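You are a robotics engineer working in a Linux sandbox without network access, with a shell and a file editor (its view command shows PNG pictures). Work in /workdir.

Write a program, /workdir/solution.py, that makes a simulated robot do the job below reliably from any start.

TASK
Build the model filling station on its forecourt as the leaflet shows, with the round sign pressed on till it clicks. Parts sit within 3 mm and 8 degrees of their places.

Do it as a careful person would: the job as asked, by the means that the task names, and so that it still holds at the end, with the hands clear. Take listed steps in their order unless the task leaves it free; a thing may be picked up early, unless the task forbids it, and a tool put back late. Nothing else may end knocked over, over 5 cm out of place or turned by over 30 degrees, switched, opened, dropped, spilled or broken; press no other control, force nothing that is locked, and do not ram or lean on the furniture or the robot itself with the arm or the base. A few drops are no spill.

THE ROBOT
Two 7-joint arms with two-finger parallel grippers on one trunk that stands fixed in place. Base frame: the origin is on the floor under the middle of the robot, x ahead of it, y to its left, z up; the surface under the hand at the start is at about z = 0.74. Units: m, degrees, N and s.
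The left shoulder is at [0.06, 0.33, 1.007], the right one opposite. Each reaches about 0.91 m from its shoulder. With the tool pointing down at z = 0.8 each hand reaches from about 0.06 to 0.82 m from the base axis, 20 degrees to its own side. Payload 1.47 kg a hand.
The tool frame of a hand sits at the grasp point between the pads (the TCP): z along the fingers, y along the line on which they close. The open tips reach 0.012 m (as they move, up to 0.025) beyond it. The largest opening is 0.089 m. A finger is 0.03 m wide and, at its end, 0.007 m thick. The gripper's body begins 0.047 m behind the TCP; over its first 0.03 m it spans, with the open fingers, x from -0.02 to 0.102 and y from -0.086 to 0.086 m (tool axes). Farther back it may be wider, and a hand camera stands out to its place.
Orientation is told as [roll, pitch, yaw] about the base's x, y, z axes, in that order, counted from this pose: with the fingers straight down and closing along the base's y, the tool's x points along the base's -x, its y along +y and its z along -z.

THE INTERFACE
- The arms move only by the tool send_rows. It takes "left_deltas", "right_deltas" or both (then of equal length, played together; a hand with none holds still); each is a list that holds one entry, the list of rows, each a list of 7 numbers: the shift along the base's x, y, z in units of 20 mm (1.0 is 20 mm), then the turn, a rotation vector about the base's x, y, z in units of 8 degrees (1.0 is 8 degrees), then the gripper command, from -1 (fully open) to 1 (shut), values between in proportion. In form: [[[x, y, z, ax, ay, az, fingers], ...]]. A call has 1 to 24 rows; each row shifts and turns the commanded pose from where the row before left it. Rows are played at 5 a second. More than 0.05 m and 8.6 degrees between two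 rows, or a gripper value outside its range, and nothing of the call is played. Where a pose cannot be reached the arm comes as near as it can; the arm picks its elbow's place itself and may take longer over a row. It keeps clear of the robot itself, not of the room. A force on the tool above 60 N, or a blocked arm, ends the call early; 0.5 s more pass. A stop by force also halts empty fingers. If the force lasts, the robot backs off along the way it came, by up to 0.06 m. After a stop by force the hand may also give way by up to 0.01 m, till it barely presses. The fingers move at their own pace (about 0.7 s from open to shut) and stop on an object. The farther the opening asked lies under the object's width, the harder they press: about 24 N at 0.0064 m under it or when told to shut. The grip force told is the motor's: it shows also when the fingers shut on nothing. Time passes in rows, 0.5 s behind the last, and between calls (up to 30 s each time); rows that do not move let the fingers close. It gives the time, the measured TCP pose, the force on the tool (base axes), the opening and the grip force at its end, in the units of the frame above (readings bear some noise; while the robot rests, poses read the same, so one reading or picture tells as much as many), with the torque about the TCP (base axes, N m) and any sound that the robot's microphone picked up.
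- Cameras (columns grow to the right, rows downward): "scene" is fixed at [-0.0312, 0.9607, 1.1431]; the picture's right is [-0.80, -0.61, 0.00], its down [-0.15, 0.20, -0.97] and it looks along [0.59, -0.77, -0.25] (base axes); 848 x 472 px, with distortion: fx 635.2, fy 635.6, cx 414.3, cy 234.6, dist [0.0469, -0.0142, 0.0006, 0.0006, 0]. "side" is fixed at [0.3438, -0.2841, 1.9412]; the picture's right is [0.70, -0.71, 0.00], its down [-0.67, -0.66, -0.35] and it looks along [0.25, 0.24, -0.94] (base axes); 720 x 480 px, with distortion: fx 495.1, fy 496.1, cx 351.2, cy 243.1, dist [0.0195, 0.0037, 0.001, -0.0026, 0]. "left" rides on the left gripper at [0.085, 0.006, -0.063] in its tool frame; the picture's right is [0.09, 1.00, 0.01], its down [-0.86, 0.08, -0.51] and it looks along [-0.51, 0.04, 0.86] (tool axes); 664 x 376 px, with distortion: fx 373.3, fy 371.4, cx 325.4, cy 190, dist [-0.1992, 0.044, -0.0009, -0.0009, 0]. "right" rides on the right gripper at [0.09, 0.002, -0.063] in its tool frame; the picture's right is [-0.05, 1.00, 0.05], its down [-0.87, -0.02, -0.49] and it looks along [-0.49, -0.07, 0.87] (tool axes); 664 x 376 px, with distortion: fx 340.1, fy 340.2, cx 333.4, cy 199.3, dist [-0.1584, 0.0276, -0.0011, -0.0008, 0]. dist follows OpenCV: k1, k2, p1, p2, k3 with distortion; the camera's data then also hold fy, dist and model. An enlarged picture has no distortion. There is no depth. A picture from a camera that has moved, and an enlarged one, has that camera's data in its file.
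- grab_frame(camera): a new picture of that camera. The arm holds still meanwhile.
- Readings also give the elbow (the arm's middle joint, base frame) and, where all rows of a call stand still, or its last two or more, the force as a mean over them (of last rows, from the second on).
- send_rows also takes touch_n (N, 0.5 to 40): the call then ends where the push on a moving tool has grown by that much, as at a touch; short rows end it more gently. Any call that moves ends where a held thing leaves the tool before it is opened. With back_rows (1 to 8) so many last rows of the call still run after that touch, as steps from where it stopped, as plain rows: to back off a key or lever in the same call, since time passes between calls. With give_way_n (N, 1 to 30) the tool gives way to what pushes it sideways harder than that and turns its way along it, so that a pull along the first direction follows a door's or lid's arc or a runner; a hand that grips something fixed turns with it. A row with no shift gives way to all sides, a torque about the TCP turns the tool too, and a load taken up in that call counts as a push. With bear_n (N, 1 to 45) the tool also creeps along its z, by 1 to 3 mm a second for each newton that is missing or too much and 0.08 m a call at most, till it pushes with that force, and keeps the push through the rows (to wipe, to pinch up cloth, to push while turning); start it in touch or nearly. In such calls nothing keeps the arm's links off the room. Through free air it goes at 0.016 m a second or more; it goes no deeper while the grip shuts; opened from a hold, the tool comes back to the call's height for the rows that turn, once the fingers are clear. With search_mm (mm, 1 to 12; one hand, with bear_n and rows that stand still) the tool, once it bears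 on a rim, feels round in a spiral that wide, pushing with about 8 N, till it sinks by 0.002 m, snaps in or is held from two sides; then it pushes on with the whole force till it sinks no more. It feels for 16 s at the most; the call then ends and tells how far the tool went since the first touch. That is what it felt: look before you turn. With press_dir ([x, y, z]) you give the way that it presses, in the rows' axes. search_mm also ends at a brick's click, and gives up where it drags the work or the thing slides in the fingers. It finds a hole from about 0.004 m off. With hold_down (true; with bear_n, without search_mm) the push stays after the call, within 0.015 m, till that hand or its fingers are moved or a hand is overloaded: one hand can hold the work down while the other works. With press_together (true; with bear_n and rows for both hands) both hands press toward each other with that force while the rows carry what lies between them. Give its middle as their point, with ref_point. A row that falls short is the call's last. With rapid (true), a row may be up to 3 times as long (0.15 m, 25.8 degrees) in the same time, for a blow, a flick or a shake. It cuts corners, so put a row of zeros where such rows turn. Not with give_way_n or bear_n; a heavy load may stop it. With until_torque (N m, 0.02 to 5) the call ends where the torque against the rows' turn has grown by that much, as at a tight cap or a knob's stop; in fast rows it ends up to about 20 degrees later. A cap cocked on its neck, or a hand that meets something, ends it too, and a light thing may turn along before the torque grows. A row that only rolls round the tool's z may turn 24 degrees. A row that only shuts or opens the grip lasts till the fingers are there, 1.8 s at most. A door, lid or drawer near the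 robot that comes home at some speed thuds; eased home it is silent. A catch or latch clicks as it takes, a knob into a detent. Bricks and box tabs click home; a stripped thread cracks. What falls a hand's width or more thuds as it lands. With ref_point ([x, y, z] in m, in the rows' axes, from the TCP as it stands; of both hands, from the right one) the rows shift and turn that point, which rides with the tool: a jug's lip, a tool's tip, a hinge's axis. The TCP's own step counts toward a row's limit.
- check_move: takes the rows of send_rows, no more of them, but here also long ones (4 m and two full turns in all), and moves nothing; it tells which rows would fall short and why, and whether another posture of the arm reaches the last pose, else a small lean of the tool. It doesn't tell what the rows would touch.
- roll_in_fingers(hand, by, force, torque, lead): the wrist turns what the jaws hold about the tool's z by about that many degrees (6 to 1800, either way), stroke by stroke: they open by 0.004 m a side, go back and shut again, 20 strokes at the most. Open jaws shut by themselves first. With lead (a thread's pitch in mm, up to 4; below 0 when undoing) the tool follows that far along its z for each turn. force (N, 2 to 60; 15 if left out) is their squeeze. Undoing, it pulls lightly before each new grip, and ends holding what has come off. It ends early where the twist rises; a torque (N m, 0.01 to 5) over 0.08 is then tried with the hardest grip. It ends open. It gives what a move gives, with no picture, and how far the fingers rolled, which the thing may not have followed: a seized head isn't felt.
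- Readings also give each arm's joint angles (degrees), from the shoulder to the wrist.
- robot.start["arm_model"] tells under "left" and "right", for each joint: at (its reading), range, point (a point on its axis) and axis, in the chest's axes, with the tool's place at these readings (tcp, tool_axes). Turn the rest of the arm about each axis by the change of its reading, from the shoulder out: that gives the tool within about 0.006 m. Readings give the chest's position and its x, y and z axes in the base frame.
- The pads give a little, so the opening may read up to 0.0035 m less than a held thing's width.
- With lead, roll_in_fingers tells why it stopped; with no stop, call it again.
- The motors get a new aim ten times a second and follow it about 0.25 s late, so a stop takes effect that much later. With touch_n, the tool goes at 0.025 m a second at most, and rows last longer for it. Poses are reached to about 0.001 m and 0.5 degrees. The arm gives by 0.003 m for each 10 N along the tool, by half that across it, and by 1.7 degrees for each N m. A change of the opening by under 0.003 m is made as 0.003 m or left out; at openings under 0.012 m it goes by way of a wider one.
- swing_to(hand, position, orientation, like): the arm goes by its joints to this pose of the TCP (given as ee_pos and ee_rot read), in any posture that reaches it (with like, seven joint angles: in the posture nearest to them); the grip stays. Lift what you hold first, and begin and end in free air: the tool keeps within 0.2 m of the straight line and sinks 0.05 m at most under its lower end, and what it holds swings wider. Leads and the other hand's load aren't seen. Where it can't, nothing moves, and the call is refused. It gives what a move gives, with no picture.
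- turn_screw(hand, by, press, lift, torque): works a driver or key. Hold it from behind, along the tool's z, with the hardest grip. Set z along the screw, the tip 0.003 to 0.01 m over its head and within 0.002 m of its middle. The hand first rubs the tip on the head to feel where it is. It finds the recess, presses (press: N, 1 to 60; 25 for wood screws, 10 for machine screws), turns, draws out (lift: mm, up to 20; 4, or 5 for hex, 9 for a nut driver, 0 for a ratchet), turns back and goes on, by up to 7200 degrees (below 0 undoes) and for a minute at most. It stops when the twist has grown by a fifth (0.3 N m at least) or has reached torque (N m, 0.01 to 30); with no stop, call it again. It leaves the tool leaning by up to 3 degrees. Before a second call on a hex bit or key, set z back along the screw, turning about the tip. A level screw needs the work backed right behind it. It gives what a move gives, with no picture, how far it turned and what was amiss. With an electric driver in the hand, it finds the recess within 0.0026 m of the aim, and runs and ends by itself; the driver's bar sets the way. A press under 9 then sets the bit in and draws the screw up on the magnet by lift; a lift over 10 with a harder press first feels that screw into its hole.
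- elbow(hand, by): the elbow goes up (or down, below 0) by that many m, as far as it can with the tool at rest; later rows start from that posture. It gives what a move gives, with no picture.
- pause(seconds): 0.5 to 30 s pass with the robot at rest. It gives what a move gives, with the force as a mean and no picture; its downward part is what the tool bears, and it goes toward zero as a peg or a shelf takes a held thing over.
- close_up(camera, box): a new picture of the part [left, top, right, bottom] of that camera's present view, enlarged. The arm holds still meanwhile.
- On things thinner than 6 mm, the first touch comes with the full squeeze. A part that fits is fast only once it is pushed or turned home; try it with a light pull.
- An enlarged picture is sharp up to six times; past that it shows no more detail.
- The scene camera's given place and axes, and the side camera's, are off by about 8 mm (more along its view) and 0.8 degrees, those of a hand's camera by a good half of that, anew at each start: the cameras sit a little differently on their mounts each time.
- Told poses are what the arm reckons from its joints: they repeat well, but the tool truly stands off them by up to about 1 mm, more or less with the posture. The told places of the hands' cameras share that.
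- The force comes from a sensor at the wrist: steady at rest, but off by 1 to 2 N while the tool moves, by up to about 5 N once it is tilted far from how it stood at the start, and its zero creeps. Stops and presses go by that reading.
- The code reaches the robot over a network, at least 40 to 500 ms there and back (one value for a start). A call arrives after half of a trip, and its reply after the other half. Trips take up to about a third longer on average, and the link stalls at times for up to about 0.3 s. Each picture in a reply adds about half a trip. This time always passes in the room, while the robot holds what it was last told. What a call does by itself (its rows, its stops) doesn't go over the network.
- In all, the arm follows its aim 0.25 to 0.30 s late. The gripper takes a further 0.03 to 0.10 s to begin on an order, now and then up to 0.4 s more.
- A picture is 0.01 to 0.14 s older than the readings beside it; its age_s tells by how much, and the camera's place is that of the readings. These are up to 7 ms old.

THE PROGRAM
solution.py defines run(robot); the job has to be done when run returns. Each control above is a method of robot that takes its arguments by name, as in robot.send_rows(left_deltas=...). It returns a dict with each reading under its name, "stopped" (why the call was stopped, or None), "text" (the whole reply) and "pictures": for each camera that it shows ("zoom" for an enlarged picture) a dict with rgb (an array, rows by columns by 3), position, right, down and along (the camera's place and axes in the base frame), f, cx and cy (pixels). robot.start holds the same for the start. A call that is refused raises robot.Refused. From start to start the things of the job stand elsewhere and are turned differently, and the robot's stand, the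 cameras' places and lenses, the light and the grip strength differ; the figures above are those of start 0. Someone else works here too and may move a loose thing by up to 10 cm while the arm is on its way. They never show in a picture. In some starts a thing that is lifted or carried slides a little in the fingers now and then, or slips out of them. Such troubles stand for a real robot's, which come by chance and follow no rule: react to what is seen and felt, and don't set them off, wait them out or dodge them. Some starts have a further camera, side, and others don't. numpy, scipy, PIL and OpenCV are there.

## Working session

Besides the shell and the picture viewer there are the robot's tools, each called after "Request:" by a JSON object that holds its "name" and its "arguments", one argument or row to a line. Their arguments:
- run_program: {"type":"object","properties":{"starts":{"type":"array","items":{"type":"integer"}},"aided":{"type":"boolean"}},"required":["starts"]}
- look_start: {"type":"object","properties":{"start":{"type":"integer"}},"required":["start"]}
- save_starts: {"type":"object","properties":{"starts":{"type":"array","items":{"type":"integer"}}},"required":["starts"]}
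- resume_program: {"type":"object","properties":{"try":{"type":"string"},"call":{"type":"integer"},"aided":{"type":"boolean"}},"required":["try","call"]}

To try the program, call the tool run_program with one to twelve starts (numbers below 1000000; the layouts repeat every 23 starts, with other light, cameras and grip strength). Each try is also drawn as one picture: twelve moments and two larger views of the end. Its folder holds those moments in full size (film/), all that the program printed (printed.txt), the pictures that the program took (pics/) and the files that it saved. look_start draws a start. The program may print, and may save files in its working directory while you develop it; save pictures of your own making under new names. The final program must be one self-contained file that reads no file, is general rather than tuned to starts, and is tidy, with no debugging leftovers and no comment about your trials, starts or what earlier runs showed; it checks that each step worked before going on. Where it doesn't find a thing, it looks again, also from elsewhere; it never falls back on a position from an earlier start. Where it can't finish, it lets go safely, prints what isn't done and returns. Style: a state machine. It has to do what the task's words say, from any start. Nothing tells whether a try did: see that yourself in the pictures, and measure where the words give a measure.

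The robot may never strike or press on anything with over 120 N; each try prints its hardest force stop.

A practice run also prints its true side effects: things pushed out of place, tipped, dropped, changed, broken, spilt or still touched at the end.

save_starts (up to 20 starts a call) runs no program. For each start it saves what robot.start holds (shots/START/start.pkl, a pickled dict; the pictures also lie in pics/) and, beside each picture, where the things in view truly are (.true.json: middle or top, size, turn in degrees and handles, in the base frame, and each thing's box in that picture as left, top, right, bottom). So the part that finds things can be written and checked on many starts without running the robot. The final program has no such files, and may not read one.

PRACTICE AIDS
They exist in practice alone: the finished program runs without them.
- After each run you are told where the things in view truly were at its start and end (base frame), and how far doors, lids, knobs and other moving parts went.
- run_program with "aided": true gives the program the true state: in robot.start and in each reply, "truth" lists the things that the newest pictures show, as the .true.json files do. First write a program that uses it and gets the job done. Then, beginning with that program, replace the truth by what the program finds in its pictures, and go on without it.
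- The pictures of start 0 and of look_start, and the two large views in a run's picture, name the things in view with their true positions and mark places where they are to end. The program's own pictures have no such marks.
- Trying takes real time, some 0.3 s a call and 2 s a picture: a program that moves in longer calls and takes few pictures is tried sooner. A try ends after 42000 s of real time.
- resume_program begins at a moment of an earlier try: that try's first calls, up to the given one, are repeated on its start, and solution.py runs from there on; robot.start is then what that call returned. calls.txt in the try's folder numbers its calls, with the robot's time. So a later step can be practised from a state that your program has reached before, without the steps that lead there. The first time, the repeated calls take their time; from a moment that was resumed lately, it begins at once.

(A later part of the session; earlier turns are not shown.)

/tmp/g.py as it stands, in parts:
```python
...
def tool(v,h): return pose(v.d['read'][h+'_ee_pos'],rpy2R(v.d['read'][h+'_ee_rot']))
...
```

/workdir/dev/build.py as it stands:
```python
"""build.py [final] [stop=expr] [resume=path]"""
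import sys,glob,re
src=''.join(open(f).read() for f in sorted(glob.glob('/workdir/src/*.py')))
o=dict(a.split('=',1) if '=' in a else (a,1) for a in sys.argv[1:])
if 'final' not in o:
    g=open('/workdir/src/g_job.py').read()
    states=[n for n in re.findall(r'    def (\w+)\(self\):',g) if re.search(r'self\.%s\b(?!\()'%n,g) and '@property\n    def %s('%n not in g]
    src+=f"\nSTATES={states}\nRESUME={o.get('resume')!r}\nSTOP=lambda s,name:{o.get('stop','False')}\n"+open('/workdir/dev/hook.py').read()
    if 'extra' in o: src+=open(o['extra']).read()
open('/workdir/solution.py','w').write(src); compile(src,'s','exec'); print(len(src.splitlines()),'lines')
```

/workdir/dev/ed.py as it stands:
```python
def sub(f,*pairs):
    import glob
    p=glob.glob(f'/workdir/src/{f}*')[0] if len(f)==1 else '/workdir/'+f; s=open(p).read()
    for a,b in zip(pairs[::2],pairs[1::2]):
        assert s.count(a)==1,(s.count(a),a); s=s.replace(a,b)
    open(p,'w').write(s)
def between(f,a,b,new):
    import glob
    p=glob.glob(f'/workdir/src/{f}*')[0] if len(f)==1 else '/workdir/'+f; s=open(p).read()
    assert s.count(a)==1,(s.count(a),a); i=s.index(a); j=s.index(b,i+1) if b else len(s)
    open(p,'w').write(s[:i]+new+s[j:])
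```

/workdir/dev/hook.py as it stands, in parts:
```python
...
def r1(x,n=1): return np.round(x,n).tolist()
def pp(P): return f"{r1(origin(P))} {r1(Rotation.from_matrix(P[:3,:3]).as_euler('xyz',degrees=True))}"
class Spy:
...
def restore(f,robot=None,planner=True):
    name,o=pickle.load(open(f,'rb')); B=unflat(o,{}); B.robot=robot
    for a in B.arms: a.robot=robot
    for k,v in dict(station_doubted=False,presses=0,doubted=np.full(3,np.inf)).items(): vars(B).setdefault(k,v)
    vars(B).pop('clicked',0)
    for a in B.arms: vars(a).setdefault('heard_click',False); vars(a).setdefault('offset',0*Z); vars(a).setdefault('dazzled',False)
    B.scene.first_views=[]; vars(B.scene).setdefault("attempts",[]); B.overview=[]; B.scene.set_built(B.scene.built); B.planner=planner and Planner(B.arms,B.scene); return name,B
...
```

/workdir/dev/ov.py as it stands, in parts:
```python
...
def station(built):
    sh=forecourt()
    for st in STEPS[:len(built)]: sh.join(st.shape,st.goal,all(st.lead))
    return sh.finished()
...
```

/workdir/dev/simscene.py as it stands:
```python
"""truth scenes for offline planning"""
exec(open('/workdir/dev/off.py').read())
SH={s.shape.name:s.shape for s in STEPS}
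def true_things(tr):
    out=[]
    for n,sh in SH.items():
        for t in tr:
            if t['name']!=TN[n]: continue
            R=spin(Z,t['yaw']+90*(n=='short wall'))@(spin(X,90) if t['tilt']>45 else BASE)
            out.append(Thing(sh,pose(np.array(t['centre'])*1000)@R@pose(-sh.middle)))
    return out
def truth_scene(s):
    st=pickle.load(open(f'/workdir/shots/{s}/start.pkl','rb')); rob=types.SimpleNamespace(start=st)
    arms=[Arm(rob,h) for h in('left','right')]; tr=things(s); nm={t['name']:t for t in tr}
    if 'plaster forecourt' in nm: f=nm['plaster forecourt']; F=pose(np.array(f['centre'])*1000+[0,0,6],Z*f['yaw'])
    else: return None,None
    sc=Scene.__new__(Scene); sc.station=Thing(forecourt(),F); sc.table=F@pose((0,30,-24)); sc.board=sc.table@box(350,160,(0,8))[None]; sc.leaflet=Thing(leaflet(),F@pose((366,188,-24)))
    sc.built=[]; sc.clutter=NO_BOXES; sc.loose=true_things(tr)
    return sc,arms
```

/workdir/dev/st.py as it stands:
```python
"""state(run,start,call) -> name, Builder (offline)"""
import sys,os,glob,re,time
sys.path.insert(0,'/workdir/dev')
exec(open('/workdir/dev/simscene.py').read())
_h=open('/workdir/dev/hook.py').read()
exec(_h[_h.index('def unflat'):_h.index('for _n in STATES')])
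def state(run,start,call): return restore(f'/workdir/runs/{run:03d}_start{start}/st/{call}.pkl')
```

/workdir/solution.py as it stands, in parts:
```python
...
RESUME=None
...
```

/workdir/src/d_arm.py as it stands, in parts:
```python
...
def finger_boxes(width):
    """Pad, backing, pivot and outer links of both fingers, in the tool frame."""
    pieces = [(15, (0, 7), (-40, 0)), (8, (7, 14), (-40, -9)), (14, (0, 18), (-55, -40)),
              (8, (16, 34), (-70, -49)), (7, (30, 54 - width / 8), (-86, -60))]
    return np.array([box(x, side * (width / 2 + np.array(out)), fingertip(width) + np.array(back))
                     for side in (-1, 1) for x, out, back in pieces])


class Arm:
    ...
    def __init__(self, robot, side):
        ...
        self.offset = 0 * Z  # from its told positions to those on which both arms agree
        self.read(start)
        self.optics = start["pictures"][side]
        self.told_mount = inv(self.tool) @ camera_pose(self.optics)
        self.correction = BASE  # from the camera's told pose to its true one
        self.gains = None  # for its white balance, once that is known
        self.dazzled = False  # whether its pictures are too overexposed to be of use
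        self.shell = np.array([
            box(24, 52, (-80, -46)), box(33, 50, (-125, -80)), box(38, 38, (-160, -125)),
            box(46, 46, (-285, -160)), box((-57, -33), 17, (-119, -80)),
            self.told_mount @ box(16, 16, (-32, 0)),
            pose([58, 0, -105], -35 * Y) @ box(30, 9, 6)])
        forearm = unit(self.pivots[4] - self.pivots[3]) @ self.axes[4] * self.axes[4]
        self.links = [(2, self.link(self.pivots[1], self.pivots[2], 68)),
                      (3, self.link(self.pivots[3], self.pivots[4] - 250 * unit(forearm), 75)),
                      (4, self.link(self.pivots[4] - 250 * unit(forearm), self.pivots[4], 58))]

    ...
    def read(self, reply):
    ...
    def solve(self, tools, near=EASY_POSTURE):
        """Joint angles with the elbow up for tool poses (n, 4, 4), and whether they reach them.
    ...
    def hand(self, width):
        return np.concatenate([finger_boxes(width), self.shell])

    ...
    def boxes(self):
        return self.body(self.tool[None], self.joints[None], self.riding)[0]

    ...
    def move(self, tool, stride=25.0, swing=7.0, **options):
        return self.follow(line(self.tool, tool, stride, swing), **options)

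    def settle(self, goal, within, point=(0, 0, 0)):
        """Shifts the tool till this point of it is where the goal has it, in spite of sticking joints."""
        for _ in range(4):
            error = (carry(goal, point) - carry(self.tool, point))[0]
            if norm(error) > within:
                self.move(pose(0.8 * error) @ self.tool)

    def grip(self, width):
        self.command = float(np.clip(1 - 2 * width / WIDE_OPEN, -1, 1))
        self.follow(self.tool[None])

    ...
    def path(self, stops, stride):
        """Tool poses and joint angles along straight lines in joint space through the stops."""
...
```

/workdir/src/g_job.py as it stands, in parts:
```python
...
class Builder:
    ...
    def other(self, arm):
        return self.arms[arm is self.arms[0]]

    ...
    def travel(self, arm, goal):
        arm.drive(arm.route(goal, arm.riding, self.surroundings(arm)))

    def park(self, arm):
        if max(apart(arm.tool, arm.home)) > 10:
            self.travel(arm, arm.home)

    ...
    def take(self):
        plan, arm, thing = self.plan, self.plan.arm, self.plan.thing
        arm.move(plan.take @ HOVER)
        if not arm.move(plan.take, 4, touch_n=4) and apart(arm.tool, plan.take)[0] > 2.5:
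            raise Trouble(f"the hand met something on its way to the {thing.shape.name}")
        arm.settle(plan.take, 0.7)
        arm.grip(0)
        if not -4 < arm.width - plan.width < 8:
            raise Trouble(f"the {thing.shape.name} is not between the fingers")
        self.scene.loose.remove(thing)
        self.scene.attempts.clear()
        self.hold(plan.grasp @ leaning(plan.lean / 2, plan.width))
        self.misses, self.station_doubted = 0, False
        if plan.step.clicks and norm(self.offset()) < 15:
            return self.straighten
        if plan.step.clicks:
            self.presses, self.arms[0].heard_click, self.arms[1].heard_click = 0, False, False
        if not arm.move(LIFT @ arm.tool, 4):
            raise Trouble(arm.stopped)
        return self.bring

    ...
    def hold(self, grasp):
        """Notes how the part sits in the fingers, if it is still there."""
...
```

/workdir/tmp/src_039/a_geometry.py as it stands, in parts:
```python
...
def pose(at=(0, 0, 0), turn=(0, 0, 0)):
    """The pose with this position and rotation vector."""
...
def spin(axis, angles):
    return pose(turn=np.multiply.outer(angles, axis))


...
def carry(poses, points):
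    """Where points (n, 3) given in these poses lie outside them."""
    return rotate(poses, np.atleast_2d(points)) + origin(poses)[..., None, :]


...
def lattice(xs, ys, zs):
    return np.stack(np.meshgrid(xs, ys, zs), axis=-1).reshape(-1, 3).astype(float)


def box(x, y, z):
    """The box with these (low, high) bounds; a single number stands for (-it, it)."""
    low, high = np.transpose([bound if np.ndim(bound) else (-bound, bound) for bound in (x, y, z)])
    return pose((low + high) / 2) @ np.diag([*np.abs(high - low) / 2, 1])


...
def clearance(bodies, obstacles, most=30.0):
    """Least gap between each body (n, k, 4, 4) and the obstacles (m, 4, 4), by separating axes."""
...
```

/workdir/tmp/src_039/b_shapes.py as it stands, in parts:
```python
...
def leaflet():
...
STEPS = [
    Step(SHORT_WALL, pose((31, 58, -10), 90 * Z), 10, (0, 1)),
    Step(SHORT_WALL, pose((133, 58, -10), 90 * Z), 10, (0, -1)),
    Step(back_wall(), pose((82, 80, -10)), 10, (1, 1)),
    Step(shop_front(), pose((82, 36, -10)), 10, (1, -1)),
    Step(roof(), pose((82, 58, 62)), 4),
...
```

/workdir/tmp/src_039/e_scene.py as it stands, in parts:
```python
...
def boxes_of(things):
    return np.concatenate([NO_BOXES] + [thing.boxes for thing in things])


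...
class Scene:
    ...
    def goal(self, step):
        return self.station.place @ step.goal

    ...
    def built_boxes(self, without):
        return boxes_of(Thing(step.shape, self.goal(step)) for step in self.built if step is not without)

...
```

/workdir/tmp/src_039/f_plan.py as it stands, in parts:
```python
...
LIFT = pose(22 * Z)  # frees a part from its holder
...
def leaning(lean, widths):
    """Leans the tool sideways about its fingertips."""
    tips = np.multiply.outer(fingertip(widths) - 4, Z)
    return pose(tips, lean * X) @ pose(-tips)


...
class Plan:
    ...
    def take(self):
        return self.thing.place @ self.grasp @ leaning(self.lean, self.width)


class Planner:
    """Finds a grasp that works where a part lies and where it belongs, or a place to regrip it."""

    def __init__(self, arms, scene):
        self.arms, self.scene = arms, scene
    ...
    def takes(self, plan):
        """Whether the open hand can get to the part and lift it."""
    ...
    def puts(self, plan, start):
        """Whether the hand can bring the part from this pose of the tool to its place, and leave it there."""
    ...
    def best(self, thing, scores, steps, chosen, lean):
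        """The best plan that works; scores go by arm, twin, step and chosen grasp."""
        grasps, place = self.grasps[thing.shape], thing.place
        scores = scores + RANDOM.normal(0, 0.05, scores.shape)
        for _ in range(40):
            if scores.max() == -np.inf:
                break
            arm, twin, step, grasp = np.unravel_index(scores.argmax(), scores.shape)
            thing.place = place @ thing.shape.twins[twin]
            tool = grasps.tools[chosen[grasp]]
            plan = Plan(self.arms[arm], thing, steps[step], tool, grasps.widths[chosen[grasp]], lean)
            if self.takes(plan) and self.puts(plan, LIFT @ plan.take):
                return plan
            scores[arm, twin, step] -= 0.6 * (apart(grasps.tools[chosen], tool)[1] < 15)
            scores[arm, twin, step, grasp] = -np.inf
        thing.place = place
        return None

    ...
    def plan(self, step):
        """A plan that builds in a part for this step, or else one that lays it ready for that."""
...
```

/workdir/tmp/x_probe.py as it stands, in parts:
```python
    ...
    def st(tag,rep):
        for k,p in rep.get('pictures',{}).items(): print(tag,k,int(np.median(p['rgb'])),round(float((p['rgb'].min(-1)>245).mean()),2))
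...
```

View /workdir/tmp/m.png

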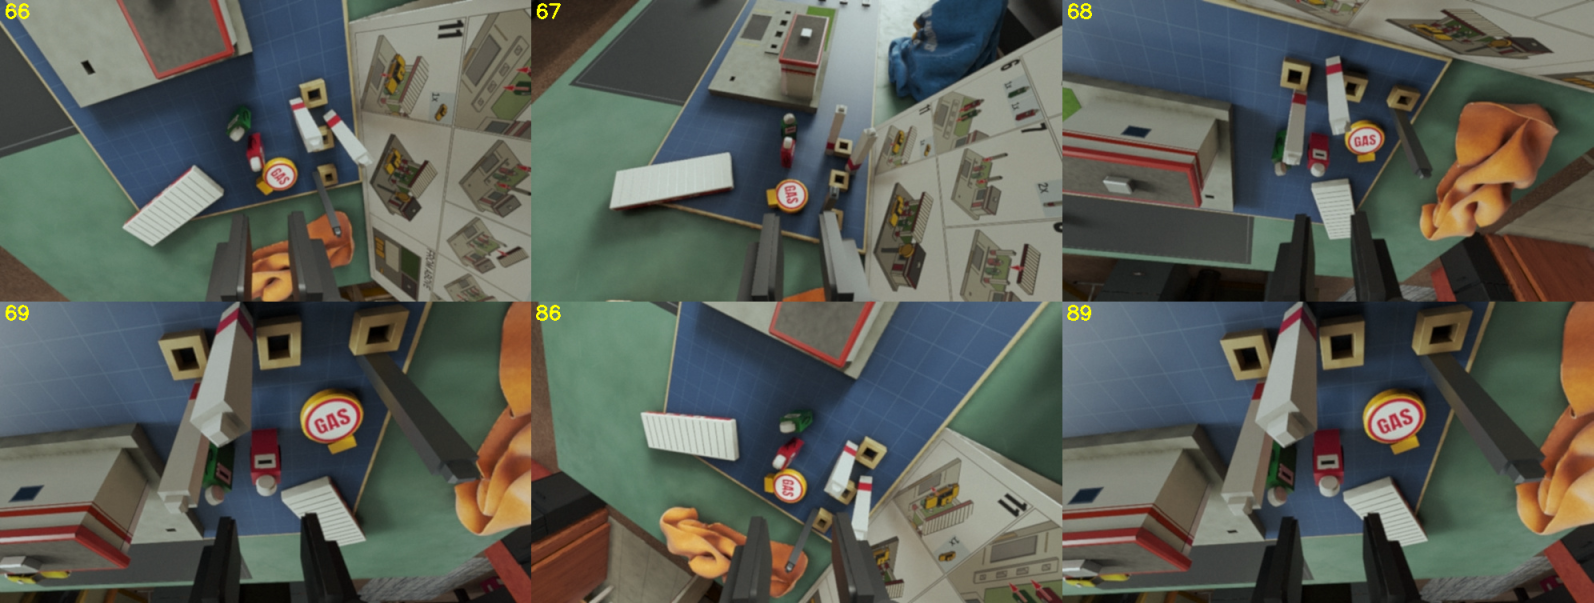

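```bash
cd /workdir && export OMP_NUM_THREADS=1 && cat > tmp/e6.py <<'E'
exec(open('/workdir/dev/st.py').read())
for c in (279,344):
    n,B=restore(f'/workdir/runs/039_start73/st/{c}.pkl',planner=False); p=B.plan; a=p.arm
    T=p.take; print('lean',p.lean,pp(T))
    j=a.solve(T[None])[0]
    body=a.body(T[None],j,a.hand(30))[0]
    for i,b in enumerate(body):
        for t in [B.scene.station,B.scene.leaflet,*B.scene.loose]:
            g=clearance(b[None,None],t.boxes)[0]
            if g<12: print(i,t.shape.name,g.round(1))
    for t in B.scene.loose:
        if t.shape.name in('column','pole'): print(t.shape.name,carry(inv(T)@t.place,[0,0,100.5]).round(1),carry(inv(T@a.told_mount)@t.place,[0,0,100.5]).round(1))
    print(pp(a.told_mount),pp(a.mount))
E
python3 tmp/e6.py
```

```text
lean 0 [678.2 247.7 805.4] [-179.5   19.9  164. ]
0 red pump 5.0
0 green pump 4.9
1 red pump 12.0
1 green pump 5.9
5 red pump 5.0
10 column 3.5
15 column 4.0
19 leaflet 8.5
column [[ 30.8 -35.7 -49.2]] [[-33.7  46.9  36. ]]
column [[ 65.1 -11.7 -62.4]] [[-12.6  21.    7.5]]
pole [[ 40.5  65.9 -54.1]] [[66.9 34.7 22. ]]
[ 86.2   2.3 -59.4] [-26.8  -1.2  94.2] [ 88.8   1.  -58.8] [-27.1  -0.9  94. ]
lean 0 [678.4 247.2 805.3] [-179.7   19.8  164.1]
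0 red pump 5.0
0 green pump 4.8
1 green pump 5.8
5 red pump 5.0
10 column 2.8
15 column 4.2
19 leaflet 8.0
column [[ 30.5 -35.1 -50.3]] [[-33.   47.6  35.1]]
column [[ 64.7 -10.9 -62.6]] [[-11.7  21.3   7.5]]
pole [[ 40.   66.3 -54.6]] [[67.3 35.4 21.7]]
[ 86.2   2.3 -59.4] [-26.8  -1.2  94.2] [ 88.8   1.  -58.8] [-27.1  -0.9  94. ]
```

```bash
cd /workdir && export OMP_NUM_THREADS=1 && for s in 66 67 68 73; do echo $s; awk '/^== choose/{c=$4} /PLAN/{printf "%s:%s(%s) ",c,$2,$3$4}' runs/039_start$s/log.txt; grep -m1 "cal \[" runs/039_start$s/log.txt | sed 's/.*\]\] *//; s/.*\x27\] //'; done; tail -3 runs/039_start68/calls.txt
```

```text
66
79:short(wallleft) 119:short(wallleft) 155:long(wallleft) 238:long(wallleft) 275:shop(frontleft) 316:roof(leftw57.0) 352:red(pumpleft) 391:green(pumpleft) 425:column(leftw12.0) 440:column(leftw12.0) 477:column(rightw12.0) 489:column(rightw12.0) 530:canopy(leftw54.0) 580:pole(rightw12.0) 620:sign(rightw44.0) 665:taxi(leftw42.2) 695:taxi(leftw42.2) [622.3, 215.5, 757.1] [0.0, 0.0, -81.3] leaflet [364.4, 192.3, -24.0] [0.0, 0.0, -0.1]
67
92:short(wallleft) 132:short(wallleft) 166:long(wallleft) 200:long(wallleft) 240:shop(frontleft) 284:roof(leftw57.0) 321:red(pumpleft) 364:green(pumpright) 399:column(leftw12.0) 442:column(rightw12.0) 481:canopy(leftw54.0) 521:pole(rightw12.0) 556:sign(rightw44.0) 588:taxi(leftw42.2) [633.1, 152.8, 768.3] [0.0, 0.0, -86.0] leaflet [364.0, 190.9, -24.0] [0.0, 0.0, -0.1]
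68
82:short(wallright) 119:short(wallright) 153:long(wallleft) 192:shop(frontright) 234:roof(rightw57.0) 266:red(pumpright) 306:green(pumpright) 344:column(rightw12.0) 385:column(rightw12.0) 427:canopy(leftw54.0) 480:pole(rightw8.0) 516:sign(leftw44.0) 551:sign(rightw44.0) 607:taxi(rightw42.2) 650:taxi(rightw42.2) [654.3, -86.5, 754.1] [0.0, 0.0, 82.7] leaflet [364.4, 191.2, -24.0] [0.0, 0.0, -0.5]
73
83:short(wallright) 118:short(wallleft) 159:long(wallleft) 196:shop(frontright) 235:roof(rightw57.0) 269:red(pumpleft) 334:red(pumpleft) 375:green(pumpleft) 388:green(pumpleft) 426:column(rightw12.0) 442:column(rightw12.0) 485:column(leftw12.0) 527:canopy(leftw54.0) 559:canopy(leftw54.0) 595:canopy(rightw54.0) 627:pole(leftw12.0) 665:sign(leftw44.0) 699:taxi(rightw42.2) [696.8, -13.6, 757.3] [0.0, 0.0, 76.9] leaflet [364.4, 190.9, -24.0] [0.0, 0.0, -0.6]
697 1236.1 s send_rows
698 1238.6 s swing_to
699 1240.6 s swing_to
```

```bash
cd /workdir && cat > tmp/x_probe.py <<'E'

def run(robot):
    spy=Spy(robot); name,B=restore(RESUME,spy); NOW[2]=B; sc=B.scene
    st=STEPS[10]; top=carry(sc.goal(st),[0,0,99.5])[0]
    rest=np.concatenate([sc.station.boxes[:2],sc.built_boxes(st),boxes_of(sc.loose),sc.leaflet.boxes,sc.floor,sc.clutter])
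    for arm,pts in ((B.arms[0],[(0,40),(30,-35),(30,35),(30,0),(45,0),(65,-11),(65,11),(45,-35),(65,-25),(87,0),(87,22),(108,0),(-28,0),(-28,35),(-42,0),(18,55),(18,70)]),(B.arms[1],[(30,-35),(65,0)])):
        B.park(B.other(arm)); arm.grip(89)
        for x,y in pts:
            opts=[]
            for yaw in range(0,360,30):
                T=pose(top)@spin(Z,yaw)@spin(X,180)@pose((-x,-y,0))
                ds=np.arange(-30,101,5); Ts=pose(-np.outer(ds,Z))@T; j,ok=arm.solve(Ts)
                ok&=clearance(arm.body(Ts,j,arm.hand(89)),rest)>3
                n=np.logical_and.accumulate(ok).sum()
                if n: opts.append((ds[n-1]-abs(j[0,6]-arm.joints[6])/50,ds[n-1],yaw,T))
            _,d,yaw,T=max(opts,key=lambda o:o[0])
            try: B.travel(arm,pose(35*Z)@T)
            except Exception as e: print(x,y,e); continue
            arm.move(pose(-25*Z)@T,5,touch_n=2); arm.settle(pose(-25*Z)@T,.7)
            free=arm.move(pose(-d*Z)@T,3,touch_n=2)
            C=carry(inv(arm.tool)@sc.goal(st),lattice([-4,4],[-2.3,2.3],[99.5]))
            print(arm.side,x,y,'free' if free else 'HIT',r1(C.min(0)),r1(C.max(0)[:2]),r1(arm.force@arm.tool[:3,:3]))
            arm.move(pose(35*Z)@T,10)
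E
python3 dev/build.py extra=tmp/x_probe.py resume=/workdir/runs/039_start67/st/556.pkl
```

```text
2193 lines
```

Request:
{"name": "resume_program", "arguments": {
  "try": "039_start67",
  "call": 556
}}

```text
start 67: the program ran to its end; ended at 1354 s after 101 calls; force stops 0; side effects: none; picture: runs/041_start67/film.png
truly, at the start (base frame, m): shop front middle [0.665, 0.418, 0.791], turned 93.0 degrees; long shop wall middle [0.77, 0.425, 0.791], turned 94.0 degrees; short shop wall middle [0.692, 0.456, 0.791], turned -170.0 degrees; short shop wall middle [0.698, 0.395, 0.791], turned -168.0 degrees; shop roof middle [0.454, 0.42, 0.758], turned 68.0 degrees; red fuel pump middle [0.695, -0.099, 0.782], turned -37.0 degrees; green fuel pump middle [0.709, -0.057, 0.782], turned -130.0 degrees; canopy column middle [0.793, -0.046, 0.803], turned -175.0 degrees; canopy column middle [0.797, -0.101, 0.803], turned -178.0 degrees; station canopy middle [0.601, -0.102, 0.759], turned -135.0 degrees; sign pole middle [0.816, -0.157, 0.803], turned 80.0 degrees; model taxi middle [0.454, 0.109, 0.763], turned 13.0 degrees; round sign middle [0.747, -0.121, 0.759], turned 166.0 degrees; plaster forecourt middle [0.634, 0.153, 0.763], turned -86.0 degrees; blue project board middle [0.663, 0.155, 0.755], turned -86.0 degrees; club t-shirt middle [0.927, 0.207, 0.781], its own corners (two of the hem, then the upper outer ends) [[0.927, 0.126, 0.746], [0.903, 0.205, 0.746], [1.022, 0.233, 0.748], [0.864, 0.143, 0.749]], the middle of its top edge [0.972, 0.304, 0.746], 17% lying open
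truly, at the end (base frame, m): shop front middle [0.675, 0.073, 0.797], turned -86.0 degrees; long shop wall middle [0.719, 0.076, 0.797], turned 94.0 degrees; short shop wall middle [0.701, 0.024, 0.797], turned 94.0 degrees; short shop wall middle [0.694, 0.126, 0.797], turned -86.0 degrees; shop roof middle [0.697, 0.075, 0.84], turned 94.0 degrees; red fuel pump middle [0.617, 0.211, 0.794], turned -86.0 degrees; green fuel pump middle [0.62, 0.172, 0.794], turned -86.0 degrees; canopy column middle [0.623, 0.132, 0.809], turned -86.0 degrees; canopy column middle [0.615, 0.252, 0.809], turned 94.0 degrees; station canopy middle [0.619, 0.192, 0.861], turned 94.0 degrees; sign pole middle [0.58, 0.031, 0.807], turned 93.0 degrees; model taxi middle [0.454, 0.109, 0.763], turned 13.0 degrees; round sign middle [0.747, -0.121, 0.759], turned 166.0 degrees; plaster forecourt middle [0.633, 0.153, 0.763], turned -86.0 degrees; blue project board middle [0.663, 0.155, 0.755], turned -86.0 degrees; model filling station leaflet middle [0.944, -0.191, 0.877], turned -86.0 degrees
left 0 40 HIT [-4.3, 36.9, -42.9] [4.0, 42.0] [-0.4, 0.3, -0.8]
left 30 -35 HIT [25.8, -39.4, -45.7] [35.0, -31.2] [-0.2, 0.5, -0.8]
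left 30 35 HIT [25.7, 32.0, -45.8] [34.0, 37.1] [-0.5, 0.4, -0.9]
left 30 0 HIT [25.5, -3.1, -45.8] [33.8, 2.0] [-0.6, 0.4, -0.9]
left 45 0 free [41.2, -4.9, -85.2] [48.8, 4.3] [-0.1, 0.5, -0.2]
left 65 -11 free [61.1, -16.0, -86.1] [68.8, -6.8] [0.1, 0.4, -0.1]
left 65 11 free [60.4, 6.9, -86.0] [68.0, 16.2] [0.0, 0.4, 0.0]
left 45 -35 free [40.9, -39.3, -70.2] [48.5, -30.1] [0.1, 0.5, -0.1]
left 65 -25 free [60.7, -29.7, -86.2] [68.3, -20.5] [0.1, 0.5, -0.0]
left 87 0 HIT [83.0, -4.5, -68.5] [90.7, 4.7] [0.1, 0.4, -0.6]
left 87 22 free [83.0, 17.4, -86.2] [90.6, 26.6] [0.0, 0.4, -0.0]
left 108 0 free [105.4, -5.0, -84.4] [113.0, 4.2] [0.0, 0.6, -0.0]
left -28 0 HIT [-32.9, -4.5, -81.0] [-23.7, 3.8] [0.3, -0.4, -0.3]
left -28 35 free [-32.9, 30.8, -69.9] [-23.7, 39.1] [0.4, -0.5, -0.1]
left -42 0 HIT [-46.3, -4.1, -80.9] [-37.0, 4.2] [0.4, -0.5, -0.2]
left 18 55 HIT [15.3, 50.7, -33.4] [22.9, 59.9] [0.2, -0.6, -0.2]
left 18 70 free [14.2, 65.8, -69.3] [21.8, 75.0] [0.1, -0.5, -0.2]
right 30 -35 HIT [25.8, -39.3, -46.0] [35.0, -31.0] [-0.1, 0.0, -0.1]
right 65 0 free [59.8, -4.1, -85.1] [69.0, 4.2] [0.3, -0.1, -0.1]
```

```bash
cd /workdir && python3 - <<'E'
s=open('tmp/x_probe.py').read()
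import re
a=s.index('((B.arms[0]'); b=s.index(':\n        B.park')
s=s[:a]+'((B.arms[0],[(33,0),(36,0),(39,0),(42,0),(33,35),(36,35),(39,35),(42,35),(30,45),(30,50),(30,55),(30,-45),(30,-50),(20,55),(22,55),(-20,55),(-22,55),(-18,55),(12,70),(14,70),(16,70),(12,82),(15,82),(0,90),(-24,35),(-22,35),(-22,48),(-22,53),(104,0),(87,17),(87,-17),(72,0)]),)'+s[b:]
open('tmp/x_probe.py','w').write(s)
E
python3 dev/build.py extra=tmp/x_probe.py resume=/workdir/runs/039_start67/st/556.pkl
```

```text
2193 lines
```

Request:
{"name": "resume_program", "arguments": {
  "try": "039_start67",
  "call": 556
}}

```text
start 67: the program ran to its end; ended at 1518 s after 170 calls; force stops 0; side effects: none; picture: runs/042_start67/film.png
truly, at the start (base frame, m): shop front middle [0.665, 0.418, 0.791], turned 93.0 degrees; long shop wall middle [0.77, 0.425, 0.791], turned 94.0 degrees; short shop wall middle [0.692, 0.456, 0.791], turned -170.0 degrees; short shop wall middle [0.698, 0.395, 0.791], turned -168.0 degrees; shop roof middle [0.454, 0.42, 0.758], turned 68.0 degrees; red fuel pump middle [0.695, -0.099, 0.782], turned -37.0 degrees; green fuel pump middle [0.709, -0.057, 0.782], turned -130.0 degrees; canopy column middle [0.793, -0.046, 0.803], turned -175.0 degrees; canopy column middle [0.797, -0.101, 0.803], turned -178.0 degrees; station canopy middle [0.601, -0.102, 0.759], turned -135.0 degrees; sign pole middle [0.816, -0.157, 0.803], turned 80.0 degrees; model taxi middle [0.454, 0.109, 0.763], turned 13.0 degrees; round sign middle [0.747, -0.121, 0.759], turned 166.0 degrees; plaster forecourt middle [0.634, 0.153, 0.763], turned -86.0 degrees; blue project board middle [0.663, 0.155, 0.755], turned -86.0 degrees; club t-shirt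 middle [0.927, 0.207, 0.781], its own corners (two of the hem, then the upper outer ends) [[0.927, 0.126, 0.746], [0.903, 0.205, 0.746], [1.022, 0.233, 0.748], [0.864, 0.143, 0.749]], the middle of its top edge [0.972, 0.304, 0.746], 17% lying open
truly, at the end (base frame, m): shop front middle [0.675, 0.074, 0.797], turned -86.0 degrees; long shop wall middle [0.719, 0.077, 0.797], turned 94.0 degrees; short shop wall middle [0.701, 0.025, 0.797], turned 94.0 degrees; short shop wall middle [0.694, 0.127, 0.797], turned -86.0 degrees; shop roof middle [0.697, 0.076, 0.84], turned 94.0 degrees; red fuel pump middle [0.617, 0.212, 0.794], turned -86.0 degrees; green fuel pump middle [0.62, 0.172, 0.794], turned -86.0 degrees; canopy column middle [0.623, 0.133, 0.809], turned -86.0 degrees; canopy column middle [0.615, 0.252, 0.809], turned 94.0 degrees; station canopy middle [0.619, 0.192, 0.861], turned 94.0 degrees; sign pole middle [0.58, 0.031, 0.807], turned 92.0 degrees; model taxi middle [0.454, 0.109, 0.763], turned 13.0 degrees; round sign middle [0.747, -0.121, 0.759], turned 166.0 degrees; plaster forecourt middle [0.633, 0.153, 0.763], turned -86.0 degrees; blue project board middle [0.663, 0.155, 0.755], turned -86.0 degrees; model filling station leaflet middle [0.944, -0.191, 0.877], turned -86.0 degrees
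left 33 0 free [30.2, -4.0, -70.0] [35.3, 4.3] [0.4, 0.6, -0.2]
left 36 0 free [32.3, -4.7, -85.9] [40.0, 4.5] [-0.0, 0.4, -0.2]
left 39 0 free [35.5, -4.7, -86.0] [43.1, 4.5] [0.0, 0.6, -0.2]
left 42 0 free [37.6, -4.7, -85.5] [45.3, 4.6] [0.0, 0.6, -0.2]
left 33 35 free [30.6, 31.4, -70.1] [35.8, 39.7] [0.3, 0.3, -0.1]
left 36 35 free [33.7, 30.6, -70.3] [38.8, 38.9] [0.3, 0.4, -0.2]
left 39 35 free [35.9, 31.5, -70.3] [41.1, 39.8] [0.4, 0.1, -0.0]
left 42 35 free [39.6, 30.8, -70.2] [44.7, 39.1] [0.1, 0.4, -0.1]
left 30 45 HIT [26.9, 41.6, -51.7] [32.0, 49.9] [0.3, 0.5, -0.4]
left 30 50 free [27.1, 45.7, -69.6] [32.3, 54.0] [0.2, 0.5, 0.0]
left 30 55 free [27.2, 50.8, -70.0] [32.4, 59.1] [0.3, 0.4, -0.1]
left 30 -45 HIT [27.5, -48.7, -51.7] [32.6, -40.4] [0.2, 0.5, -0.4]
left 30 -50 free [27.6, -54.2, -70.6] [32.7, -45.9] [0.3, 0.4, -0.1]
left 20 55 free [15.9, 52.7, -69.1] [24.2, 57.8] [-0.5, 0.3, 0.0]
left 22 55 free [17.6, 52.5, -69.4] [25.9, 57.6] [-0.6, -0.0, -0.1]
left -20 55 HIT [-24.0, 52.3, -67.0] [-15.7, 57.4] [-0.1, 0.2, 0.4]
left -22 55 free [-25.8, 53.0, -69.1] [-17.5, 58.1] [-0.5, 0.4, -0.1]
left -18 55 free [-23.1, 52.2, -71.2] [-14.9, 57.3] [-0.3, -0.0, -0.1]
left 12 70 HIT [8.8, 67.4, -46.6] [17.2, 72.6] [-0.4, 0.1, -0.2]
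left 14 70 free [10.3, 67.2, -69.9] [18.7, 72.4] [-0.5, 0.4, -0.1]
left 16 70 free [12.3, 67.7, -69.3] [20.7, 72.9] [-0.5, 0.4, 0.1]
left 12 82 HIT [7.2, 79.7, -68.3] [15.5, 84.8] [-0.5, 0.4, 0.1]
left 15 82 free [10.9, 79.3, -71.0] [19.2, 84.5] [-0.5, 0.2, 0.1]
left 0 90 free [-3.3, 86.7, -80.3] [5.0, 91.9] [-0.6, 0.2, 0.1]
left -24 35 free [-28.3, 33.7, -70.1] [-20.0, 38.8] [-0.5, 0.4, 0.2]
left -22 35 HIT [-25.5, 31.9, -45.8] [-17.2, 37.1] [-0.5, 0.4, -0.6]
left -22 48 free [-26.1, 45.9, -70.0] [-17.7, 51.1] [-0.5, 0.3, 0.0]
left -22 53 free [-25.7, 50.2, -69.5] [-17.4, 55.3] [-0.4, 0.3, -0.0]
left 104 0 free [100.4, -2.2, -83.5] [108.6, 2.9] [1.3, 0.1, -1.0]
left 87 17 free [83.1, 15.0, -85.5] [91.4, 20.1] [-0.5, 0.4, -0.0]
left 87 -17 free [82.5, -19.2, -85.5] [90.8, -14.1] [-0.5, 0.4, 0.2]
left 72 0 HIT [67.9, -3.0, -76.8] [76.2, 2.1] [-0.6, 0.4, -0.2]
```

```bash
cd /workdir && export OMP_NUM_THREADS=1 && cat > tmp/ed1.py <<'E'
import sys; sys.path.insert(0,'/workdir/dev')
from ed import *
sub('d','box(24, 52, (-80, -46)), box(33, 50, (-125, -80))','box((-23, 31), 51, (-80, -45)), box((-33, 36), 50, (-125, -80))',
'(14, (0, 18), (-55, -40))','(15.5, (0, 18), (-55, -40))','(8, (16, 34), (-70, -49)), (7, (30,','(10, (16, 34), (-70, -49)), (9, (30,')
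sub('f','''        return self.thing.place @ self.grasp @ leaning(self.lean, self.width)
''','''        return self.thing.place @ self.grasp @ leaning(self.lean, self.width)

    @property
    def held(self):
        """The likeliest grasp once the leaning fingers have shut."""
        return self.grasp @ leaning(self.lean / 2, self.width)
''','''            if self.takes(plan) and self.puts(plan, LIFT @ plan.take):''','''            outcomes = [plan] + [replace(plan, grasp=plan.held)] * bool(lean)
            if self.takes(plan) and all(self.puts(outcome, LIFT @ plan.take) for outcome in outcomes):''')
sub('g','self.hold(plan.grasp @ leaning(plan.lean / 2, plan.width))','self.hold(plan.held)')
E
python3 tmp/ed1.py; nproc; free -g | head -2; (for k in 0 1 2 3; do python3 dev/mc.py $(seq $((2300+k)) 4 2322) > tmp/mc$k.txt 2>&1 & done; wait); sort -n tmp/mc?.txt
```

```text
1
               total        used        free      shared  buff/cache   available
Mem:               3           0           3           0           0           3
2300 0 77s long:l8/50/50 taxi:l42/10/10S taxi:l42/60/60L5
2301 1 75s long:l8/50/50 taxi:l42/0/0S taxi:l42/60/60L5
2303 3 63s shop:l8/10/10L5 taxi:l42/60/60
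2304 4 77s red :l20/20/20L-5 cano:l54/40/40L-5 pole:l12/20/20L-5 taxi:r42/60/60
2305 5 89s shor:l8/50/50 long:l8/50/50 taxi:r42/0/0S taxi:l42/60/60
2307 7 74s cano:l54/50/50 taxi:r42/0/0S taxi:r42/70/70
2309 9 77s taxi:r42/0/0S taxi:r42/70/70
2310 10 60s long:l8/50/50 taxi:l42/60/60
2313 13 60s taxi:l42/60/60
2314 14 74s taxi:l42/10/10S taxi:l42/60/60
2315 15 76s shop:l8/10/10L5 taxi:r42/0/0S taxi:l42/60/60
2316 16 63s long:l8/40/40L5 taxi:l42/70/70L-5
2317 17 38s taxi:r42/0/0S taxi:l42/60/60
2318 18 78s taxi:r42/30/30L12S taxi:r42/70/70
2319 19 91s taxi:r42/50/50S taxi:r42/0/0S taxi:r42/60/60
2320 20 81s taxi:l42/10/10S taxi:l42/60/60
2322 22 89s sign:l44/7/7S taxi:r42/0/0L-12S taxi:r42/70/70
```

```bash
cd /workdir && python3 dev/build.py "stop=s.setbacks>5"
```

```text
2176 lines
```

Request:
{"name": "run_program", "arguments": {
  "starts": [88,2364,2342,2327],
  "aided": true
}}

```text
start 88: the program ran to its end; ended at 1880 s after 1009 calls; force stops 0; side effects: none; picture: runs/043_start88/film.png
truly, at the start (base frame, m): shop front middle [0.646, -0.295, 0.779], turned -96.0 degrees; long shop wall middle [0.511, -0.258, 0.779], turned -98.0 degrees; short shop wall middle [0.574, -0.311, 0.779], turned -6.0 degrees; short shop wall middle [0.584, -0.231, 0.779], turned -7.0 degrees; shop roof middle [0.72, -0.258, 0.751], turned -108.0 degrees; red fuel pump middle [0.693, 0.164, 0.771], turned -30.0 degrees; green fuel pump middle [0.689, 0.256, 0.771], turned 139.0 degrees; canopy column middle [0.591, 0.227, 0.792], turned 164.0 degrees; canopy column middle [0.619, 0.266, 0.792], turned 111.0 degrees; station canopy middle [0.824, 0.246, 0.747], turned -41.0 degrees; sign pole middle [0.604, 0.312, 0.791], turned -97.0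 degrees; model taxi middle [0.919, -0.254, 0.75], turned -136.0 degrees; round sign middle [0.636, 0.222, 0.748], turned 149.0 degrees; model filling station leaflet middle [0.469, 0.373, 0.866], turned 83.0 degrees; club t-shirt middle [0.412, -0.022, 0.77], its own corners (two of the hem, then the upper outer ends) [[0.427, 0.058, 0.735], [0.436, -0.024, 0.735], [0.314, -0.029, 0.737], [0.486, 0.03, 0.738]], the middle of its top edge [0.35, -0.108, 0.735], 17% lying open
truly, at the end (base frame, m): shop front middle [0.685, 0.063, 0.785], turned 83.0 degrees; long shop wall middle [0.641, 0.068, 0.785], turned 83.0 degrees; short shop wall middle [0.669, 0.117, 0.785], turned 83.0 degrees; short shop wall middle [0.657, 0.015, 0.785], turned 83.0 degrees; shop roof middle [0.663, 0.067, 0.829], turned 83.0 degrees; red fuel pump middle [0.716, -0.084, 0.783], turned 83.0 degrees; green fuel pump middle [0.72, -0.044, 0.783], turned 83.0 degrees; canopy column middle [0.712, -0.124, 0.798], turned 173.0 degrees; canopy column middle [0.725, -0.004, 0.798], turned -6.0 degrees; station canopy middle [0.718, -0.063, 0.849], turned 84.0 degrees; sign pole middle [0.787, 0.087, 0.795], turned 83.0 degrees; model taxi middle [0.772, -0.07, 0.772], turned 83.0 degrees; round sign middle [0.787, 0.087, 0.866], turned 84.0 degrees; model filling station leaflet middle [0.469, 0.373, 0.866], turned 83.0 degrees
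bring: stopped (left hand): the held thing left the tool; the commanded pose is now the measured one
aim: the red pump is not to be seen in the hand
bring: stopped in row 5 (left hand): the held thing left the tool; the commanded pose is now the measured one
The filling station is built.
goals shop fr 685,63,786; long wa 641,68,786; short w 657,15,786; short w 669,116,786; roof 663,66,829; red pum 716,-84,783; green p 721,-44,783; column 712,-123,798; column 726,-4,798; canopy 719,-64,850; pole 787,88,796; taxi 772,-70,774; sign 787,88,866; F [711.5, -22.5, 757.8]
robot 1880 s real 2748 s calls 1009 pics 196 MB 574

start 2364: the program ran to its end; ended at 1357 s after 739 calls; force stops 0; side effects: none; picture: runs/043_start2364/film.png
truly, at the start (base frame, m): shop front middle [0.49, -0.228, 0.793], turned -99.0 degrees; long shop wall middle [0.594, -0.243, 0.793], turned -99.0 degrees; short shop wall middle [0.556, -0.261, 0.793], turned -6.0 degrees; short shop wall middle [0.533, -0.173, 0.793], turned 150.0 degrees; shop roof middle [0.684, -0.234, 0.765], turned 29.0 degrees; red fuel pump middle [0.684, 0.273, 0.785], turned -103.0 degrees; green fuel pump middle [0.68, 0.229, 0.785], turned -81.0 degrees; canopy column middle [0.584, 0.213, 0.806], turned 174.0 degrees; canopy column middle [0.578, 0.292, 0.806], turned -99.0 degrees; station canopy middle [0.814, 0.337, 0.761], turned -176.0 degrees; sign pole middle [0.61, 0.357, 0.805], turned -91.0 degrees; model taxi middle [0.856, -0.265, 0.764], turned 109.0 degrees; round sign middle [0.623, 0.313, 0.762], turned 48.0 degrees; club t-shirt middle [0.383, 0.019, 0.784], its own corners (two of the hem, then the upper outer ends) [[0.401, 0.099, 0.749], [0.407, 0.016, 0.749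], [0.285, 0.015, 0.75], [0.459, 0.068, 0.752]], the middle of its top edge [0.319, -0.065, 0.749], 17% lying open; model filling station leaflet middle [0.454, 0.412, 0.88], turned 81.0 degrees; blue project board middle [0.652, 0.013, 0.757], turned 81.0 degrees
truly, at the end (base frame, m): shop front middle [0.659, 0.094, 0.799], turned 82.0 degrees; long shop wall middle [0.615, 0.101, 0.799], turned 81.0 degrees; short shop wall middle [0.644, 0.148, 0.799], turned -98.0 degrees; short shop wall middle [0.629, 0.047, 0.799], turned 82.0 degrees; shop roof middle [0.636, 0.097, 0.843], turned 81.0 degrees; red fuel pump middle [0.685, -0.053, 0.797], turned -99.0 degrees; green fuel pump middle [0.691, -0.013, 0.797], turned -99.0 degrees; canopy column middle [0.679, -0.093, 0.812], turned 171.0 degrees; canopy column middle [0.697, 0.026, 0.812], turned -9.0 degrees; station canopy middle [0.688, -0.033, 0.863], turned 82.0 degrees; sign pole middle [0.761, 0.116, 0.809], turned -99.0 degrees; model taxi middle [0.742, -0.041, 0.786], turned 81.0 degrees; round sign middle [0.761, 0.116, 0.88], turned 81.0 degrees; model filling station leaflet middle [0.454, 0.412, 0.88], turned 81.0 degrees
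take: the hand met something on its way to the roof
The filling station is built.
goals shop fr 659,95,799; long wa 615,101,799; short w 630,48,799; short w 645,148,799; roof 637,98,842; red pum 686,-53,797; green p 692,-13,797; column 680,-92,811; column 697,26,811; canopy 689,-33,863; pole 761,116,809; taxi 742,-41,787; sign 761,116,879; F [682.6, 8.4, 771.0]
robot 1357 s real 2013 s calls 739 pics 168 MB 658

start 2342: the program ran to its end; ended at 1276 s after 723 calls; force stops 0; side effects: none; picture: runs/043_start2342/film.png
truly, at the start (base frame, m): shop front middle [0.646, -0.295, 0.779], turned -96.0 degrees; long shop wall middle [0.511, -0.258, 0.779], turned -98.0 degrees; short shop wall middle [0.574, -0.311, 0.779], turned -6.0 degrees; short shop wall middle [0.584, -0.231, 0.779], turned -7.0 degrees; shop roof middle [0.72, -0.258, 0.751], turned -108.0 degrees; red fuel pump middle [0.693, 0.164, 0.771], turned -30.0 degrees; green fuel pump middle [0.689, 0.256, 0.771], turned 139.0 degrees; canopy column middle [0.591, 0.227, 0.792], turned 164.0 degrees; canopy column middle [0.619, 0.266, 0.792], turned 111.0 degrees; station canopy middle [0.824, 0.246, 0.747], turned -41.0 degrees; sign pole middle [0.604, 0.312, 0.791], turned -97.0 degrees; model taxi middle [0.919, -0.254, 0.75], turned -136.0 degrees; round sign middle [0.636, 0.222, 0.748], turned 149.0 degrees; club t-shirt middle [0.412, -0.022, 0.77], its own corners (two of the hem, then the upper outer ends) [[0.427, 0.058, 0.735], [0.436, -0.024, 0.735], [0.314, -0.029, 0.737], [0.486, 0.03, 0.738]], the middle of its top edge [0.35, -0.108, 0.735], 17% lying open; model filling station leaflet middle [0.469, 0.373, 0.866], turned 83.0 degrees; blue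 project board middle [0.681, -0.019, 0.743], turned 83.0 degrees
truly, at the end (base frame, m): shop front middle [0.684, 0.063, 0.785], turned 83.0 degrees; long shop wall middle [0.641, 0.068, 0.785], turned 83.0 degrees; short shop wall middle [0.668, 0.117, 0.785], turned -97.0 degrees; short shop wall middle [0.656, 0.015, 0.785], turned 83.0 degrees; shop roof middle [0.663, 0.066, 0.829], turned -97.0 degrees; red fuel pump middle [0.716, -0.084, 0.783], turned -96.0 degrees; green fuel pump middle [0.721, -0.043, 0.783], turned -96.0 degrees; canopy column middle [0.711, -0.123, 0.798], turned 173.0 degrees; canopy column middle [0.725, -0.004, 0.798], turned -7.0 degrees; station canopy middle [0.718, -0.064, 0.849], turned 84.0 degrees; sign pole middle [0.786, 0.088, 0.795], turned 84.0 degrees; model taxi middle [0.773, -0.07, 0.772], turned 83.0 degrees; round sign middle [0.786, 0.088, 0.866], turned 84.0 degrees; model filling station leaflet middle [0.469, 0.373, 0.866], turned 83.0 degrees
The filling station is built.
goals shop fr 684,63,785; long wa 640,68,785; short w 656,15,785; short w 668,117,785; roof 662,66,828; red pum 715,-83,783; green p 720,-43,783; column 711,-123,798; column 725,-4,798; canopy 718,-63,849; pole 785,88,795; taxi 771,-69,773; sign 785,88,865; F [710.4, -22.2, 757.3]
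robot 1276 s real 1914 s calls 723 pics 160 MB 607

start 2327: the program ran to its end; ended at 1236 s after 643 calls; force stops 0; side effects: none; picture: runs/043_start2327/film.png
truly, at the start (base frame, m): shop front middle [0.588, -0.257, 0.779], turned -103.0 degrees; long shop wall middle [0.486, -0.233, 0.779], turned -103.0 degrees; short shop wall middle [0.554, -0.286, 0.779], turned 5.0 degrees; short shop wall middle [0.567, -0.197, 0.779], turned -24.0 degrees; shop roof middle [0.681, -0.367, 0.751], turned 79.0 degrees; red fuel pump middle [0.686, 0.245, 0.771], turned -105.0 degrees; green fuel pump middle [0.684, 0.206, 0.771], turned -163.0 degrees; canopy column middle [0.624, 0.227, 0.792], turned -14.0 degrees; canopy column middle [0.596, 0.26, 0.792], turned -166.0 degrees; station canopy middle [0.843, 0.276, 0.747], turned 11.0 degrees; sign pole middle [0.642, 0.327, 0.791], turned -101.0 degrees; model taxi middle [0.849, -0.268, 0.75], turned 53.0 degrees; round sign middle [0.685, 0.3, 0.748], turned -80.0 degrees; model filling station leaflet middle [0.501, 0.407, 0.866], turned 77.0 degrees; blue project board middle [0.667, -0.007, 0.743], turned 77.0 degrees; plaster forecourt middle [0.696, -0.014, 0.751], turned 77.0 degrees
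truly, at the end (base frame, m): shop front middle [0.68, 0.076, 0.785], turned 77.0 degrees; long shop wall middle [0.637, 0.086, 0.785], turned 77.0 degrees; short shop wall middle [0.67, 0.13, 0.785], turned 77.0 degrees; short shop wall middle [0.647, 0.031, 0.785], turned 77.0 degrees; shop roof middle [0.659, 0.081, 0.829], turned 77.0 degrees; red fuel pump middle [0.695, -0.074, 0.783], turned -102.0 degrees; green fuel pump middle [0.704, -0.035, 0.783], turned 77.0 degrees; canopy column middle [0.686, -0.113, 0.798], turned -13.0 degrees; canopy column middle [0.713, 0.004, 0.798], turned 77.0 degrees; station canopy middle [0.7, -0.054, 0.849], turned -103.0 degrees; sign pole middle [0.784, 0.088, 0.795], turned -104.0 degrees; model taxi middle [0.752, -0.067, 0.772], turned 77.0 degrees; round sign middle [0.784, 0.088, 0.866], turned 77.0 degrees; model filling station leaflet middle [0.501, 0.407, 0.866], turned 77.0 degrees
The filling station is built.
goals shop fr 681,77,785; long wa 638,87,785; short w 648,32,785; short w 671,131,785; roof 660,82,828; red pum 695,-73,782; green p 704,-34,782; column 686,-112,797; column 714,5,797; canopy 700,-53,849; pole 785,89,795; taxi 752,-66,773; sign 785,89,865; F [697.4, -11.5, 757.0]
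robot 1236 s real 1788 s calls 642 pics 146 MB 643
```

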